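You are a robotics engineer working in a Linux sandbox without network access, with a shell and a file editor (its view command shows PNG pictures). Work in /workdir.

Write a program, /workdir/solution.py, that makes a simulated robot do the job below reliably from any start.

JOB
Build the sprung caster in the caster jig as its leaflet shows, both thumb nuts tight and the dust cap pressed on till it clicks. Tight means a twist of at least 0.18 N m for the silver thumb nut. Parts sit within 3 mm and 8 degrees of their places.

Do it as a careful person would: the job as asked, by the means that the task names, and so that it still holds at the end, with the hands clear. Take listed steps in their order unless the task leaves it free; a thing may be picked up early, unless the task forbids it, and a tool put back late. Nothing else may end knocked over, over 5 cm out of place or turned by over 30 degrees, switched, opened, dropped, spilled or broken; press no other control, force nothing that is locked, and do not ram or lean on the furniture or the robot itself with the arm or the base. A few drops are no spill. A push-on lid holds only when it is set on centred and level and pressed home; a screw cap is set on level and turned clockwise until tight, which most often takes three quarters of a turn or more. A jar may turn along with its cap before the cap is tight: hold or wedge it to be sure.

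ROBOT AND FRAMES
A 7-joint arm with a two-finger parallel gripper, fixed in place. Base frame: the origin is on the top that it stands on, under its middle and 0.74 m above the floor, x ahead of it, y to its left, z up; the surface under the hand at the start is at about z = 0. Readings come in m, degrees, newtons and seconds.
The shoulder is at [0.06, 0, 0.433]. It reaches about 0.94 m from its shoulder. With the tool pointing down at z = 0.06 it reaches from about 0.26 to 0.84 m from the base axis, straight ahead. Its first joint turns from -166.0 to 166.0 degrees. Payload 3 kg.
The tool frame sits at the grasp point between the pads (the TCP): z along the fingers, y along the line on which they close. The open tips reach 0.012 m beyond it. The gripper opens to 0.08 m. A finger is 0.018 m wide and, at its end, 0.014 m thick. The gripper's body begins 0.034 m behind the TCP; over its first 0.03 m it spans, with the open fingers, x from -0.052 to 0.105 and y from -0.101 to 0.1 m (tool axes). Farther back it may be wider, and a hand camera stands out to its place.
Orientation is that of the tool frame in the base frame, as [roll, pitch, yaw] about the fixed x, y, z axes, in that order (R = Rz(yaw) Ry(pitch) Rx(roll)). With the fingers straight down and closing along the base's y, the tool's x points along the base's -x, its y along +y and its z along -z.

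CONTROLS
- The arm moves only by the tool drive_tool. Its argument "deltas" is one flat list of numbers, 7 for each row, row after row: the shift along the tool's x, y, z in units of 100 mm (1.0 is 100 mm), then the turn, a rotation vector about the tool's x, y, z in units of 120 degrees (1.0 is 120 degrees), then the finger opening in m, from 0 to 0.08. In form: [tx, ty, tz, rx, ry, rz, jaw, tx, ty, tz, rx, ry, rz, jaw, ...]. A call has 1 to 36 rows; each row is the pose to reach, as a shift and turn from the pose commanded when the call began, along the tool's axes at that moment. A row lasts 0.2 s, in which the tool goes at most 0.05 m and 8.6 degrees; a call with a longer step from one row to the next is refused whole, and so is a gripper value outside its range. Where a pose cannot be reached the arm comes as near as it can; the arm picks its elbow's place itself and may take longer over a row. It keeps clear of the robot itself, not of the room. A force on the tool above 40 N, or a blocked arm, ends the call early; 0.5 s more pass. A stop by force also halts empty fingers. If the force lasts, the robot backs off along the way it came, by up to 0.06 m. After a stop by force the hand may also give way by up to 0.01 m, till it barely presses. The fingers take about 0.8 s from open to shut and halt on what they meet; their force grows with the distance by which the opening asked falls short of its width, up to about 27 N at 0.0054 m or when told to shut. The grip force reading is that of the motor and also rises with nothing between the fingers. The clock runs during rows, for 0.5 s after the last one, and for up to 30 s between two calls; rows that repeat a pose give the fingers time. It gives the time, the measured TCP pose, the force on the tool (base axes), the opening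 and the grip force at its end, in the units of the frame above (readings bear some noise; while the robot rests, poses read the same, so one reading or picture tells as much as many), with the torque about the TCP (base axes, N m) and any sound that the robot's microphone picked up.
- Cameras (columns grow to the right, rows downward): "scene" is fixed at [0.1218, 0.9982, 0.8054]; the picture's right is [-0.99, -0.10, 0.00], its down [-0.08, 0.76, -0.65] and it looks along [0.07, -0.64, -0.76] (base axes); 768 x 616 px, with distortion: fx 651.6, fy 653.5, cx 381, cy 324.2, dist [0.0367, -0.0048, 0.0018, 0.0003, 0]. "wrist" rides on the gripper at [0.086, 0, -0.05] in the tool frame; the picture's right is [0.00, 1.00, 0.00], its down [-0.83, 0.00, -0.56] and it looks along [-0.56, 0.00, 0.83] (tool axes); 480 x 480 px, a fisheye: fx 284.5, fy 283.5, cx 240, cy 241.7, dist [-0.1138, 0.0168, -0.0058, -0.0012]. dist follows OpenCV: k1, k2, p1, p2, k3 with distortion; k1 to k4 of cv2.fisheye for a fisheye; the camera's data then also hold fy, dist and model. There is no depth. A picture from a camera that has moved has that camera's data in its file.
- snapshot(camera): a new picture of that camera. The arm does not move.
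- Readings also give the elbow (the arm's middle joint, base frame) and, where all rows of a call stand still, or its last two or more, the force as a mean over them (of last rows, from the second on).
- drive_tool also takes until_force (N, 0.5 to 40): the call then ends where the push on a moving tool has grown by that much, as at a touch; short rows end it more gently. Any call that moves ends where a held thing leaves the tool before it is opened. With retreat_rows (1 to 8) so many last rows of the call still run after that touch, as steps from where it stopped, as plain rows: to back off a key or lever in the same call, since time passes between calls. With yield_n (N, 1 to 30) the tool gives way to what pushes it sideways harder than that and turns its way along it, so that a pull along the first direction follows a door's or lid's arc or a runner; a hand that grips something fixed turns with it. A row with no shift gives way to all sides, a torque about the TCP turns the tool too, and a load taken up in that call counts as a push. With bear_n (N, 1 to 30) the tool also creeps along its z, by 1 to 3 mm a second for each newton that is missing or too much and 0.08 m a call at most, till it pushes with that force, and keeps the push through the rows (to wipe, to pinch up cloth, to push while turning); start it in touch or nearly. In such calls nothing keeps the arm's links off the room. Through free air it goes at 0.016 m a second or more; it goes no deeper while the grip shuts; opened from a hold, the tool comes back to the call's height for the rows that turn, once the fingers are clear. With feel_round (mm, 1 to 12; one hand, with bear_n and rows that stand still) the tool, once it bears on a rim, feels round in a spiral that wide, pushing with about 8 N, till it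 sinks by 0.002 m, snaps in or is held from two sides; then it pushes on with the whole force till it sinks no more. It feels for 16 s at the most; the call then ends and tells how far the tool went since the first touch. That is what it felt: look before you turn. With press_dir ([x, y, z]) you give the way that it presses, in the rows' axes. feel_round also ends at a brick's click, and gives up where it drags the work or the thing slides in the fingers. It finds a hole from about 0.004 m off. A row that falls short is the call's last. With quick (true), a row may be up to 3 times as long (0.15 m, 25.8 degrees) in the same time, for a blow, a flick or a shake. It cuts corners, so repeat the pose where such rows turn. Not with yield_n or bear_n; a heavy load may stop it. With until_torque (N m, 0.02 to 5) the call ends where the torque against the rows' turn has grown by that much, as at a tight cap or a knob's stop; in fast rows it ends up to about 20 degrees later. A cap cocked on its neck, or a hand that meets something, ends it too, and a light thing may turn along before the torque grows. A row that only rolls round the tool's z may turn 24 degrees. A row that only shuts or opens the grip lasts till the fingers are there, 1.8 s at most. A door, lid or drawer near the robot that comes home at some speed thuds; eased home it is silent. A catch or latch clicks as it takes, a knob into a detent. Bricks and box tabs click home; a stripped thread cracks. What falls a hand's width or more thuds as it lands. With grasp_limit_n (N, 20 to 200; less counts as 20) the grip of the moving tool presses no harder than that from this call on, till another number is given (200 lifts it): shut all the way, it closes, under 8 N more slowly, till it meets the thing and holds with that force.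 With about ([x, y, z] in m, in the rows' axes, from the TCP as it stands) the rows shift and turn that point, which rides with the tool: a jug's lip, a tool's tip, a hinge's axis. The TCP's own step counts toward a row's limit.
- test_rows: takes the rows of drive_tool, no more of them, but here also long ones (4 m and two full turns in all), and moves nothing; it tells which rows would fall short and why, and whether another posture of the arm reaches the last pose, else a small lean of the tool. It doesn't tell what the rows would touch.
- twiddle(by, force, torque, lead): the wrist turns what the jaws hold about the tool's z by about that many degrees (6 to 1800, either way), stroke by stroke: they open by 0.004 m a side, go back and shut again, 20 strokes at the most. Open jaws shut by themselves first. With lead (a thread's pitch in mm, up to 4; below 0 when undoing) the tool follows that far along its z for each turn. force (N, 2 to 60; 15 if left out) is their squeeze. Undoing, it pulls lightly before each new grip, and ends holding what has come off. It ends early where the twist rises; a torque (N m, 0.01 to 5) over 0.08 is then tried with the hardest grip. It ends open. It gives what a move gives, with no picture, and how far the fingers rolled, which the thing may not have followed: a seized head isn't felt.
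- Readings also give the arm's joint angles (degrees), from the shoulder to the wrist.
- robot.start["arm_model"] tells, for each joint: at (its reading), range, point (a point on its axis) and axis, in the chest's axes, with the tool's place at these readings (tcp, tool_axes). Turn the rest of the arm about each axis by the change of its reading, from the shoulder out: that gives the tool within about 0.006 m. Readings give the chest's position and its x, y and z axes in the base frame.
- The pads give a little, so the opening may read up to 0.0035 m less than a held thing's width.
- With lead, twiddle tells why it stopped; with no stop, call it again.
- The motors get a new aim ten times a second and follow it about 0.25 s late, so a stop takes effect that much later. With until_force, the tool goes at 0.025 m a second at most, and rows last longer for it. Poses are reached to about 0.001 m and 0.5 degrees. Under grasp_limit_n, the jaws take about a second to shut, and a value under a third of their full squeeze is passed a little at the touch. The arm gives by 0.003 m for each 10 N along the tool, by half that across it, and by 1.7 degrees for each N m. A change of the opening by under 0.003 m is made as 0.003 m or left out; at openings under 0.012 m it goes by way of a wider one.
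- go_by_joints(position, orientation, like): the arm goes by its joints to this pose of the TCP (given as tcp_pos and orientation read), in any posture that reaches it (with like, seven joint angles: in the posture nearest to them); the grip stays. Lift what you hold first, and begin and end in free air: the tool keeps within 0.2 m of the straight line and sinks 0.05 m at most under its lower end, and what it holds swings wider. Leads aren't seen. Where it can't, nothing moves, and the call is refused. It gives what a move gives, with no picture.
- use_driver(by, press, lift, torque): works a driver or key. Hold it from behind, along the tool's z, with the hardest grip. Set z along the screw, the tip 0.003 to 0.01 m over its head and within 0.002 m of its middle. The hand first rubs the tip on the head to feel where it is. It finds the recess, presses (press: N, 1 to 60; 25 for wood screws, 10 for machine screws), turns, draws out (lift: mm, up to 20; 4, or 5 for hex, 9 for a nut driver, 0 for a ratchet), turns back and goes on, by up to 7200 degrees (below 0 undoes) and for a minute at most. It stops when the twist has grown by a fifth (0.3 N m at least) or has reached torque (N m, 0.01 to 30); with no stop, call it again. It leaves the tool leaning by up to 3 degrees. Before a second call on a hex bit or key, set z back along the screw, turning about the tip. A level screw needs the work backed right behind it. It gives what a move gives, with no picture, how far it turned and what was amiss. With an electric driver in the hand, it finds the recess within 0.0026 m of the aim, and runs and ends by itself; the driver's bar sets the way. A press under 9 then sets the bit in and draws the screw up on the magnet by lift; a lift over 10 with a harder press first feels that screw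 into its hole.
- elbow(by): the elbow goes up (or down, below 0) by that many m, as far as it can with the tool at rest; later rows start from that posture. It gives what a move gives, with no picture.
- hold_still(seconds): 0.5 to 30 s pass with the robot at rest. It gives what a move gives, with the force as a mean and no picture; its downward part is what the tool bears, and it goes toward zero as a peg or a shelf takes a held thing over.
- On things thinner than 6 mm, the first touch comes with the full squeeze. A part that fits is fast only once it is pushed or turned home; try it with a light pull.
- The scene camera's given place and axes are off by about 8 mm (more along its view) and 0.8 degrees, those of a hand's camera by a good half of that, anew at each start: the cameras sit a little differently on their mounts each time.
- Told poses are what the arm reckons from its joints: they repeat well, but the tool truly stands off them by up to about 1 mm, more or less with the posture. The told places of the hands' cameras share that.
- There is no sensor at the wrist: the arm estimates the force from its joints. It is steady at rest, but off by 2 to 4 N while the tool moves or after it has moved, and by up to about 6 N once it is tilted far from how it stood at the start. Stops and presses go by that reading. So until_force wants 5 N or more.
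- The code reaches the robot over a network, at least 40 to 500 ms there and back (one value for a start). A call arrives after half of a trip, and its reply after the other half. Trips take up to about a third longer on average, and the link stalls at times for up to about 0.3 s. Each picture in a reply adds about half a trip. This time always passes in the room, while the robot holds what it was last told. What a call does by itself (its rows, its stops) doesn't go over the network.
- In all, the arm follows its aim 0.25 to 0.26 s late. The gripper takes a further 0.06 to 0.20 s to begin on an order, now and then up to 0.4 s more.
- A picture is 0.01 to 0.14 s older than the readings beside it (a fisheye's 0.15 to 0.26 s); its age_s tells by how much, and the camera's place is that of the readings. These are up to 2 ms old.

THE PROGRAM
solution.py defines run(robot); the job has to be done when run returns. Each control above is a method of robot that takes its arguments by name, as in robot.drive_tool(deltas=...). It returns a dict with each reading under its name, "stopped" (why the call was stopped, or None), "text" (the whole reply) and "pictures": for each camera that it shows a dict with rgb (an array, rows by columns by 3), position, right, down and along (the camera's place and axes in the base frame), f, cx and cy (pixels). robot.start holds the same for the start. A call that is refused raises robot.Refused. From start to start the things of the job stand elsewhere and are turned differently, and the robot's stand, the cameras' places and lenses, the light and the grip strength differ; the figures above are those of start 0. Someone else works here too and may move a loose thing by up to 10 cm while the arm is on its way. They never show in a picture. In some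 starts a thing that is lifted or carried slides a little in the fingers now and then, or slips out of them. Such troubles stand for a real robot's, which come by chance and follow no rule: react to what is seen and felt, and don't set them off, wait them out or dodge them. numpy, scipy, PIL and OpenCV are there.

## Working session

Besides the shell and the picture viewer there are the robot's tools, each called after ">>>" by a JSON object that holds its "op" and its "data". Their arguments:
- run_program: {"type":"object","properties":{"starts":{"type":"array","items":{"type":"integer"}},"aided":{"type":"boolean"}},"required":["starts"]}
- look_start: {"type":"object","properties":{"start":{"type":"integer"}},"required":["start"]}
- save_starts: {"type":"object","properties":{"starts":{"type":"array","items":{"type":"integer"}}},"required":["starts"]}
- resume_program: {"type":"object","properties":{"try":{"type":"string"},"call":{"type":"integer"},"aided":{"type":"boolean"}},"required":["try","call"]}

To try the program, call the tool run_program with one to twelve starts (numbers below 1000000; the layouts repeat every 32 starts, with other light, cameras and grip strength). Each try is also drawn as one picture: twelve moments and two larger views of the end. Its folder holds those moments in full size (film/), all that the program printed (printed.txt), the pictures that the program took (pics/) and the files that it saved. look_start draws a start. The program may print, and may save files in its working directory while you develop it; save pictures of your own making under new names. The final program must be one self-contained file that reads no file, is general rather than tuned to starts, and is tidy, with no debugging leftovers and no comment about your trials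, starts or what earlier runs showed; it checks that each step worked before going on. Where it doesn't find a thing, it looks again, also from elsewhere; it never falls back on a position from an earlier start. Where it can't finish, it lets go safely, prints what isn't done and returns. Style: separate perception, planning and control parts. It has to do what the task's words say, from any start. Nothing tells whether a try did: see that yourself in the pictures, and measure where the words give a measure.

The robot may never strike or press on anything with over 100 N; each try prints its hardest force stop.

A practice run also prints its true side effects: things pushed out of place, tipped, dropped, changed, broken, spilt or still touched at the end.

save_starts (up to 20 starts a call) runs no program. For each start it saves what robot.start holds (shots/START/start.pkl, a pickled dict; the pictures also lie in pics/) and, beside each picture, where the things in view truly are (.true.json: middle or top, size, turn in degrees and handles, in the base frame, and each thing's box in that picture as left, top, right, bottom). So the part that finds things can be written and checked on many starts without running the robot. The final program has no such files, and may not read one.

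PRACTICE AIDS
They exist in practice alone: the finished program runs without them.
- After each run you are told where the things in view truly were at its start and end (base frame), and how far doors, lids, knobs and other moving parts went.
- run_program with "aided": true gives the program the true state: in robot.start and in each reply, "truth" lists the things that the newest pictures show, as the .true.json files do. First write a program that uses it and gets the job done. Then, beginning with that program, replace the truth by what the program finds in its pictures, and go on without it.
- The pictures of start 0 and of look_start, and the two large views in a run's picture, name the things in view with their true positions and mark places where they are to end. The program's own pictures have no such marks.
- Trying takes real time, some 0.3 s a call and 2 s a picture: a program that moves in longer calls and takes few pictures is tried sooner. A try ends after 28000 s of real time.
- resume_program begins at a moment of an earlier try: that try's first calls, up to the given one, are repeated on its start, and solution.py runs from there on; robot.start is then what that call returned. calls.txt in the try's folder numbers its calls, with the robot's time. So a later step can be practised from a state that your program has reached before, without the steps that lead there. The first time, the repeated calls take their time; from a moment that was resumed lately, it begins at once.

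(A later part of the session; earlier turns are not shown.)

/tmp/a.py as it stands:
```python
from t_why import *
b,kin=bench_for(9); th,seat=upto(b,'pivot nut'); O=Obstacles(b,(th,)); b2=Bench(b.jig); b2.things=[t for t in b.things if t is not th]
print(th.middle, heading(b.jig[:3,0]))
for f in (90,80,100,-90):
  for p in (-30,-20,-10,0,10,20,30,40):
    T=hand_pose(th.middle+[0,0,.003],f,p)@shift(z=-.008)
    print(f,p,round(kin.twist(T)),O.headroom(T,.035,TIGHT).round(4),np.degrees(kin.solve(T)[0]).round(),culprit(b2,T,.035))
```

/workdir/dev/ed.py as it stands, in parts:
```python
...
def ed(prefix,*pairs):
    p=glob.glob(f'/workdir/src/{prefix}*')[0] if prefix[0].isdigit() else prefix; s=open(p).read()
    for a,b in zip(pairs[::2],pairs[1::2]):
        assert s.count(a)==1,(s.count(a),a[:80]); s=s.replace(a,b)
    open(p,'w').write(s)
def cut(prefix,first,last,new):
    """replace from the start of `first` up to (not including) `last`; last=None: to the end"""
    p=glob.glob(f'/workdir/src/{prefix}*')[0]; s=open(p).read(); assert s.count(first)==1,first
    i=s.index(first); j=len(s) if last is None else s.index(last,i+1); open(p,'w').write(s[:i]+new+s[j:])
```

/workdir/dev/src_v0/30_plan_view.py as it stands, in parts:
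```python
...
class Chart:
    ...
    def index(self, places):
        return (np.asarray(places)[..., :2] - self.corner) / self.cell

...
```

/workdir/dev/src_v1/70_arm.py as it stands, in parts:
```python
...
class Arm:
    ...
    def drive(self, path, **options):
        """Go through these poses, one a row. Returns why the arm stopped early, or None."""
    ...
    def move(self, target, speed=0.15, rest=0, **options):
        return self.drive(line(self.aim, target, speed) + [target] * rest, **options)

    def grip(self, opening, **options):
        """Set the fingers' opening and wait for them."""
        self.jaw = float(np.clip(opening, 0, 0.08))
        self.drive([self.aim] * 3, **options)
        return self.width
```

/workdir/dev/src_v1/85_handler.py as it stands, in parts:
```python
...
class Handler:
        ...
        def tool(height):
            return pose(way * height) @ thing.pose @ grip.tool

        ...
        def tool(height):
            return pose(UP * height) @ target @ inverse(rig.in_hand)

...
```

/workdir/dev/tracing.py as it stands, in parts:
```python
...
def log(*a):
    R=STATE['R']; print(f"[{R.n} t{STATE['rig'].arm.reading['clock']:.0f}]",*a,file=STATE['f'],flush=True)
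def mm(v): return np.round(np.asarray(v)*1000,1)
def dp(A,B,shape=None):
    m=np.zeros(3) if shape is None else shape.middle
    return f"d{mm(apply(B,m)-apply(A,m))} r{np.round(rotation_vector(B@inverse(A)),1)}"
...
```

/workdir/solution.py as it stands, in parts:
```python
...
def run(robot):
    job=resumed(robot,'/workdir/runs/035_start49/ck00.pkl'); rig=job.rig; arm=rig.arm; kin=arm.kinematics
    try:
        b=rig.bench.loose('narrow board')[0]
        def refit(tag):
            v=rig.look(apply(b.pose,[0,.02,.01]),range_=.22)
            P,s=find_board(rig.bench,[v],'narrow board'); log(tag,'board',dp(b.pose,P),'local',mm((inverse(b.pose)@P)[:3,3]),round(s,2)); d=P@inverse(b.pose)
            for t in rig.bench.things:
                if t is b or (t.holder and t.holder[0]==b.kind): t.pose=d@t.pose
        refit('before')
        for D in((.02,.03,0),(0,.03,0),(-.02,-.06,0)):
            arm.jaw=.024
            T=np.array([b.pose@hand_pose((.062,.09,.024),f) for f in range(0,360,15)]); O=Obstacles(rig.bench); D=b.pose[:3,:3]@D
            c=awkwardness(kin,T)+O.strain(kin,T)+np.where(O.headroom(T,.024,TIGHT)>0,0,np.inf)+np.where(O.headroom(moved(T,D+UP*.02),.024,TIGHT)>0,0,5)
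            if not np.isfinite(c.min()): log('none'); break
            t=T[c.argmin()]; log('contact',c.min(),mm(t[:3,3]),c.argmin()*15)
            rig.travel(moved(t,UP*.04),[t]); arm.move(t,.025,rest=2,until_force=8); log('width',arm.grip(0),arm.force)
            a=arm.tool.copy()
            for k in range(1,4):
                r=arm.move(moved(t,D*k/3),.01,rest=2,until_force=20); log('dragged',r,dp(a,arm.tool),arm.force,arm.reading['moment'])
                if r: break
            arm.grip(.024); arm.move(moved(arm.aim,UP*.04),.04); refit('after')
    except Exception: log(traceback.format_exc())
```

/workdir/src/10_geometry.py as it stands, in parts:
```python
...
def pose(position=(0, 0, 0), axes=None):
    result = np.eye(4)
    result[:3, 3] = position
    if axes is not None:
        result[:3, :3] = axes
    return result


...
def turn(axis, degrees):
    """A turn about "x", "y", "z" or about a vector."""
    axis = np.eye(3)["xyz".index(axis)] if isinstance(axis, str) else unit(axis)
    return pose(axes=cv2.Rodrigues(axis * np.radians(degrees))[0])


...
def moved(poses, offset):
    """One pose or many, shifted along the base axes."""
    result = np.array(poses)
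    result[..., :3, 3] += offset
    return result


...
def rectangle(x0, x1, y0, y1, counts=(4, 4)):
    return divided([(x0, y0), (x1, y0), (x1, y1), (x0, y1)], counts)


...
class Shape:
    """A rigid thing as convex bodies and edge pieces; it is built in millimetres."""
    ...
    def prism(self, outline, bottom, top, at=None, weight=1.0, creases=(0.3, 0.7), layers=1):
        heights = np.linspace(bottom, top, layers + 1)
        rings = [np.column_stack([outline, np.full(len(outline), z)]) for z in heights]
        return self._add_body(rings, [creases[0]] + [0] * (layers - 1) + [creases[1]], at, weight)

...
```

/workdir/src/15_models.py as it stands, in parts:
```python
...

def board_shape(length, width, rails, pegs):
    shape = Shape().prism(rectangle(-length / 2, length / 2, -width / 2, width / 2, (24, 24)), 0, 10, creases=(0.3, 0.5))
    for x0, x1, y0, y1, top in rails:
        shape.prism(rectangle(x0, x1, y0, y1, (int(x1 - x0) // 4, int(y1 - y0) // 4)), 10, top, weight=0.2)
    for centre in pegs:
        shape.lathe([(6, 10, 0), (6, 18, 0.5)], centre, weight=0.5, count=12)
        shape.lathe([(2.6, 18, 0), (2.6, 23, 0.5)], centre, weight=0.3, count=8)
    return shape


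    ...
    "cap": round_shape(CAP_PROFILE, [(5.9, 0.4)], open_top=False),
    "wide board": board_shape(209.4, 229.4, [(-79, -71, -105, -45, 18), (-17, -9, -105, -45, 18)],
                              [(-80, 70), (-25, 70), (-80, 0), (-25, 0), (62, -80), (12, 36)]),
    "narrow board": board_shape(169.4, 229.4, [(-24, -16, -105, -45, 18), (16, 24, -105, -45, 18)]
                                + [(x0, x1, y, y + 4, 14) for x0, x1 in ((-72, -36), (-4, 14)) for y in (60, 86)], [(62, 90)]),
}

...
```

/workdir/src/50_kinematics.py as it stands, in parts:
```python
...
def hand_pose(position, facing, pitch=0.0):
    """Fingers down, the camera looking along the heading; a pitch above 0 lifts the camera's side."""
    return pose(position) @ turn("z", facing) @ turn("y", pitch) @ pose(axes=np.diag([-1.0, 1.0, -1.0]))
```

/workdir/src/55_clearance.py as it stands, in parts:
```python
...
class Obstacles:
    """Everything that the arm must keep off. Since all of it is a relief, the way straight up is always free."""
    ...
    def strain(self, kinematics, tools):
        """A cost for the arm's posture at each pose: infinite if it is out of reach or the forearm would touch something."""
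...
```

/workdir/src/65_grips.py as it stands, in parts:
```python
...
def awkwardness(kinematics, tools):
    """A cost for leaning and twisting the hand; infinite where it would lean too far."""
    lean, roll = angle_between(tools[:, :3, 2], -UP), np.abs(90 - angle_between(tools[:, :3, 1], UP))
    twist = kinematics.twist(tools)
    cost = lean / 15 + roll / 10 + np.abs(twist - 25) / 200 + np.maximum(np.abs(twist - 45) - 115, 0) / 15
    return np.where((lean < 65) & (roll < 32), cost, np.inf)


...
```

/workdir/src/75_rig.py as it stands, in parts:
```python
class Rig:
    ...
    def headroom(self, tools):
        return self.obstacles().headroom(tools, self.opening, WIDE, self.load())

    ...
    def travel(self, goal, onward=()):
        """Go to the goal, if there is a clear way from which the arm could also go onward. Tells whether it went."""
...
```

```bash
cd /workdir/dev; cp /tmp/a.py a.py; python a.py
```

```text
[ 0.025 -0.309  0.008] -179.98557580407393
90 -30 186 [-0.1689] [ -93.   39.   -2.  141.   -3.   29. -182.] ('fixture', [23, -73, -41], [98, -353, 42])
90 -20 186 [-0.153] [ -93.   38.   -2.  148.   -2.   14. -183.] ('fixture', [67, -8, -66], [33, -398, 58])
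90 -10 186 [-0.1506] [ -94.   38.   -2.  154.   -1.   -2. -185.] ('fixture', [78, -16, -55], [41, -397, 60])
90 0 186 [-0.1433] [ -97.   41.    0.  158.   -0.  -19. -186.] ('fixture', [89, -16, -48], [41, -398, 67])
90 10 186 [-0.1314] [nan nan nan nan nan nan nan] ('fixture', [94, -16, -45], [41, -392, 79])
90 20 187 [-0.1195] [nan nan nan nan nan nan nan] ('fixture', [99, -16, -41], [41, -385, 91])
90 30 187 [-0.1074] [nan nan nan nan nan nan nan] ('fixture', [99, -16, -41], [41, -370, 103])
90 40 187 [-0.0982] [nan nan nan nan nan nan nan] ('fixture', [99, -16, -41], [41, -354, 112])
80 -30 176 [-0.1746] [ -98.   39.    1.  141.    1.   29. -179.] ('fixture', [23, -87, -34], [104, -364, 36])
80 -20 176 [-0.1679] [ -98.   38.    1.  148.    1.   14. -178.] ('fixture', [23, -87, -34], [104, -360, 43])
80 -10 176 [-0.1621] [ -98.   38.    1.  154.    1.   -2. -178.] ('fixture', [23, -80, -34], [99, -352, 48])
80 0 176 [-0.1433] [ -97.   41.    0.  158.   -0.  -19. -177.] ('fixture', [89, -10, -48], [19, -398, 67])
80 10 176 [-0.134] [nan nan nan nan nan nan nan] ('fixture', [99, -3, -41], [13, -397, 76])
80 20 176 [-0.1195] [nan nan nan nan nan nan nan] ('fixture', [99, -16, -41], [27, -387, 91])
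80 30 176 [-0.1074] [nan nan nan nan nan nan nan] ('fixture', [99, -16, -41], [30, -372, 103])
80 40 176 [-0.0982] [nan nan nan nan nan nan nan] ('fixture', [99, -16, -41], [33, -356, 112])
100 -30 196 [-0.1746] [ -88.   39.   -5.  142.   -6.   28. -186.] ('fixture', [23, 17, -34], [15, -352, 36])
100 -20 196 [-0.1679] [ -88.   38.   -5.  148.   -5.   13. -188.] ('fixture', [23, 45, -34], [-13, -352, 43])
100 -10 196 [-0.1621] [ -91.   38.   -4.  154.   -2.   -2. -192.] ('fixture', [23, 73, -34], [-42, -351, 48])
100 0 196 [-0.1433] [ -96.   41.    0.  158.   -0.  -19. -196.] ('fixture', [89, -16, -48], [56, -394, 67])
100 10 197 [-0.134] [nan nan nan nan nan nan nan] ('fixture', [99, -16, -41], [56, -394, 76])
100 20 197 [-0.1195] [nan nan nan nan nan nan nan] ('fixture', [99, -16, -41], [54, -382, 91])
100 30 197 [-0.1074] [nan nan nan nan nan nan nan] ('fixture', [99, -16, -41], [51, -367, 103])
100 40 197 [-0.0982] [nan nan nan nan nan nan nan] ('fixture', [99, -10, -41], [42, -351, 112])
-90 -30 7 [0.0014] [nan nan nan nan nan nan nan] ('floor', [9, -32, 12], [-7, -303, 3])
-90 -20 7 [0.0026] [nan nan nan nan nan nan nan] ('floor', [9, -32, 12], [-7, -302, 4])
-90 -10 6 [-0.147] [nan nan nan nan nan nan nan] ('fixture', [-53, -17, -36], [8, -354, 64])
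-90 0 6 [-0.1555] [-96.  41.  -0. 158.  -0. -19.  -6.] ('fixture', [-53, -17, -36], [8, -362, 55])
-90 10 6 [-0.1654] [-94.  38.  -2. 154.  -1.  -2.  -5.] ('fixture', [-53, -17, -36], [8, -369, 45])
-90 20 6 [-0.1763] [-93.  38.  -2. 148.  -2.  14.  -3.] ('fixture', [-53, -17, -36], [8, -374, 34])
-90 30 6 [-0.1879] [-93.  39.  -2. 142.  -3.  29.  -2.] ('fixture', [-53, -17, -36], [8, -377, 23])
-90 40 6 [-0.1999] [-93.  43.  -2. 134.  -3.  44.  -2.] ('fixture', [-53, -17, -36], [8, -378, 11])
```

```bash
cd /workdir; python - <<'EOF'
s=open('solution.py').read()
a=s.index("        for D in((.02"); b=s.index("    except Exception")
s=s[:a]+'''        for D,A in(((0,0,0),-15),((.03,0,0),0),((0,0,0),15),((-.03,-.01,0),0)):
            arm.jaw=.024
            T=np.array([b.pose@hand_pose((.062,.09,.024),f) for f in range(0,360,15)]); O=Obstacles(rig.bench); D=b.pose[:3,:3]@D
            def at(t,k): return moved(t@turn('z',-A*k),D*k)
            E=np.array([at(t,1) for t in T])
            c=awkwardness(kin,T)+O.strain(kin,T)+np.where(O.headroom(T,.024,TIGHT)>0,0,np.inf)+np.where(O.headroom(moved(E,UP*.02),.024,TIGHT)>0,0,5)
            if not np.isfinite(c.min()): log('none'); break
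            t=T[c.argmin()]; log('contact',c.min(),mm(t[:3,3]),c.argmin()*15)
            rig.travel(moved(t,UP*.04),[t]); arm.move(t,.025,rest=2,until_force=8); log('width',arm.grip(0),arm.force,arm.reading['moment'])
            a=arm.tool.copy()
            r=arm.drive([at(t,k/12) for k in range(1,13)]+[at(t,1)]*2,until_force=20); log('dragged',r,dp(a,arm.tool),arm.force,arm.reading['moment'])
            arm.grip(.024); arm.move(moved(arm.aim,UP*.04),.04); refit('after')
'''+s[b:]
open('solution.py','w').write(s)
EOF
```

```text
(no output)
```

>>> {"op": "resume_program", "data": {"try": "035_start49", "call": 42}}

```text
start 49: the program ran to its end; ended at 121 s after 44 calls; force stops 0; side effects: none; picture: runs/037_start49/film.png
truly, at the start (base frame, m): studded fork leg middle [0.161, 0.763, 0.042], turned -81.0 degrees; plain fork leg middle [0.212, 0.091, 0.021], turned -81.0 degrees; gold axle spacer middle [0.247, 0.726, 0.022], turned -92.0 degrees; blue-sealed bearing middle [0.317, 0.724, 0.022], turned -92.0 degrees; gold axle spacer middle [0.245, 0.671, 0.022], turned -92.0 degrees; blue-sealed bearing middle [0.315, 0.669, 0.022], turned -92.0 degrees; black crush tube middle [0.162, 0.587, 0.023], turned -92.0 degrees; yellow urethane wheel middle [0.115, 0.324, 0.015], turned 154.0 degrees; green bumper middle [0.166, 0.437, 0.02], turned 161.0 degrees; fork crown middle [0.279, 0.105, 0.03], turned 121.0 degrees; stem barrel middle [0.346, 0.167, 0.026], turned -96.0 degrees; silver thumb nut middle [0.403, 0.758, 0.008], turned 102.0 degrees; silver thumb nut middle [0.433, 0.365, 0.008], turned -60.0 degrees; black dust cap middle [0.355, 0.109, 0.026], turned 105.0 degrees
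truly, at the end (base frame, m): studded fork leg middle [0.161, 0.763, 0.042], turned -81.0 degrees; plain fork leg middle [0.206, 0.094, 0.021], turned -83.0 degrees; gold axle spacer middle [0.247, 0.726, 0.022], turned -92.0 degrees; blue-sealed bearing middle [0.317, 0.724, 0.022], turned -92.0 degrees; gold axle spacer middle [0.245, 0.671, 0.022], turned -92.0 degrees; blue-sealed bearing middle [0.315, 0.669, 0.022], turned -92.0 degrees; black crush tube middle [0.162, 0.587, 0.023], turned -92.0 degrees; yellow urethane wheel middle [0.115, 0.324, 0.015], turned 154.0 degrees; green bumper middle [0.166, 0.437, 0.02], turned 161.0 degrees; fork crown middle [0.274, 0.106, 0.03], turned 118.0 degrees; stem barrel middle [0.342, 0.165, 0.026], turned 7.0 degrees; silver thumb nut middle [0.403, 0.758, 0.008], turned 102.0 degrees; silver thumb nut middle [0.433, 0.365, 0.008], turned -60.0 degrees; black dust cap middle [0.349, 0.107, 0.026], turned 7.0 degrees; narrow caster kitting board middle [0.274, 0.103, 0.012], turned -83.0 degrees; caster leaflet middle [0.635, 0.305, 0.133], turned -96.0 degrees
```

```bash
cd /workdir; W=300 dev/lg 037_start49 '.' 40
```

```text
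[45 t51] before board d[0.2 -0.3 -0.] r[-0. 0. 0.1] local [0.4 0.2 -0.] 0.59
[45 t51] contact 0.12925886587633498 [377.6 54. 24.] 90
[49 t60] width 0.0111 [-0.2 0.9 0.5] [-0.02, 0.07, -0.15]
[50 t63] dragged None d[-0.3 0.2 0.] r[0.1 0. -15.] [1.1 -1. 0.8] [0.12, 0.07, 0.1]
[55 t69] after board d[0. -0.3 0.] r[0. 0. -0.2] local [0.3 -0. 0.] 0.74
[55 t69] contact 0.12965848559140034 [377.4 53.3 24.] 90
[60 t78] width 0.0111 [0.1 0.9 0.] [0.02, -0.03, -0.09]
[61 t82] dragged None d[3.8 -29.4 0.] r[0.1 0. -0.] [-0.3 3.8 -0.1] [-0.01, 0.1, -0.08]
[66 t87] after board d[8.4 -19.8 -0.] r[-0. 0. -6.] local [20.8 5.3 -0.] 0.63
[66 t87] contact 0.13295310291537885 [380.3 23.6 24.] 90
[70 t94] width 0.0111 [2. 1.5 1.4] [-0.01, 0.22, -0.1]
[71 t98] dragged None d[0. -0.5 0.] r[-0.1 0.1 14.6] [1.6 0.7 -0.3] [0.06, 0.16, -0.04]
[76 t103] after board d[0.5 -0.8 -0.] r[-0. -0. -0.1] local [0.8 0.4 -0.] 0.6
[76 t103] contact 5.057430672867091 [380.7 22.7 24.] 105
[80 t111] width 0.0111 [1.5 0.3 0.6] [0.14, 0.24, -0.02]
[81 t114] dragged None d[-10.7 29.5 0.] r[0. 0. 0.] [3.7 -3.4 0.4] [0.15, 0.08, -0.1]
[86 t120] after board d[-13.7 21.6 0.] r[-0. -0. 4.5] local [-22.2 -12.7 0.] 0.65
```

```bash
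cd /workdir
cat dev/ed.py; cd dev; cat > e1.py <<'EOF'
from ed import *
# --- boards as data, with their handles
ed('15','''def board_shape(length, width, rails, pegs):
    shape = Shape().prism(rectangle(-length / 2, length / 2, -width / 2, width / 2, (24, 24)), 0, 10, creases=(0.3, 0.5))
    for x0, x1, y0, y1, top in rails:
        shape.prism(rectangle(x0, x1, y0, y1, (int(x1 - x0) // 4, int(y1 - y0) // 4)), 10, top, weight=0.2)
    for centre in pegs:
''','''PEGS = {"wide board": [(-80, 70), (-25, 70), (-80, 0), (-25, 0), (62, -80), (12, 36)], "narrow board": [(62, 90)]}
RAILS = {"wide board": (-75, -13), "narrow board": (-20, 20)}


def board_shape(kind, length, width, ribs=()):
    shape = Shape().prism(rectangle(-length / 2, length / 2, -width / 2, width / 2, (24, 24)), 0, 10, creases=(0.3, 0.5))
    for x0, x1, y0, y1, top in [(x - 4, x + 4, -105, -45, 18) for x in RAILS[kind]] + list(ribs):
        shape.prism(rectangle(x0, x1, y0, y1, ((x1 - x0) // 4, (y1 - y0) // 4)), 10, top, weight=0.2)
    for centre in PEGS[kind]:
''')
cut('15','    "wide board": board_shape(','[(62, 90)]),\n}','''    "wide board": board_shape("wide board", 209.4, 229.4),
    "narrow board": board_shape("narrow board", 169.4, 229.4,
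                                [(x0, x1, y, y + 4, 14) for x0, x1 in ((-72, -36), (-4, 14)) for y in (60, 86)]),
}''')
EOF
python e1.py; sed -n 98,120p ../src/15_models.py
```

```text
import glob
def ed(prefix,*pairs):
    p=glob.glob(f'/workdir/src/{prefix}*')[0] if prefix[0].isdigit() else prefix; s=open(p).read()
    for a,b in zip(pairs[::2],pairs[1::2]):
        assert s.count(a)==1,(s.count(a),a[:80]); s=s.replace(a,b)
    open(p,'w').write(s)
def cut(prefix,first,last,new):
    """replace from the start of `first` up to (not including) `last`; last=None: to the end"""
    p=glob.glob(f'/workdir/src/{prefix}*')[0]; s=open(p).read(); assert s.count(first)==1,first
    i=s.index(first); j=len(s) if last is None else s.index(last,i+1); open(p,'w').write(s[:i]+new+s[j:])

CAP_PROFILE = [(15.1, -9, 0.4), (15.6, -8.5, 0), (15.6, -1, 0), (15.6, 5.7, 0), (14.6, 8, 0), (12.3, 9, 0.1)]
SHAPES = {
    "jig": jig_shape(),
    "studded leg": studded_leg_shape(),
    "plain leg": plain_leg_shape(),
    "crown": crown_shape(),
    "spacer": round_shape(tube_profile(7.1, 7.8), [(4.3, 1)]),
    "bearing": round_shape(tube_profile(10.6, 7.2), [(4.1, 0.6), (6.1, 1), (9.2, 1)]),
    "tube": round_shape(tube_profile(6.25, 9.8), [(4.1, 0.4)]),
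    "wheel": wheel_shape(),
    "bumper": round_shape(tube_profile(10.6, 38.6, 8), [(3.2, 1)]),
    "nut": nut_shape(),
    "barrel": round_shape(tube_profile(15.7, 35.6, 8), [(5.4, 1)]),
    "cap": round_shape(CAP_PROFILE, [(5.9, 0.4)], open_top=False),
    "wide board": board_shape("wide board", 209.4, 229.4),
    "narrow board": board_shape("narrow board", 169.4, 229.4,
                                [(x0, x1, y, y + 4, 14) for x0, x1 in ((-72, -36), (-4, 14)) for y in (60, 86)]),
}[(62, 90)]),
}

ROUND = ("spacer", "bearing", "tube", "wheel", "bumper", "nut", "barrel", "cap")
END_FOR_END = {kind: turn("x", 180) for kind in ("spacer", "tube", "wheel", "bumper", "barrel")}
```

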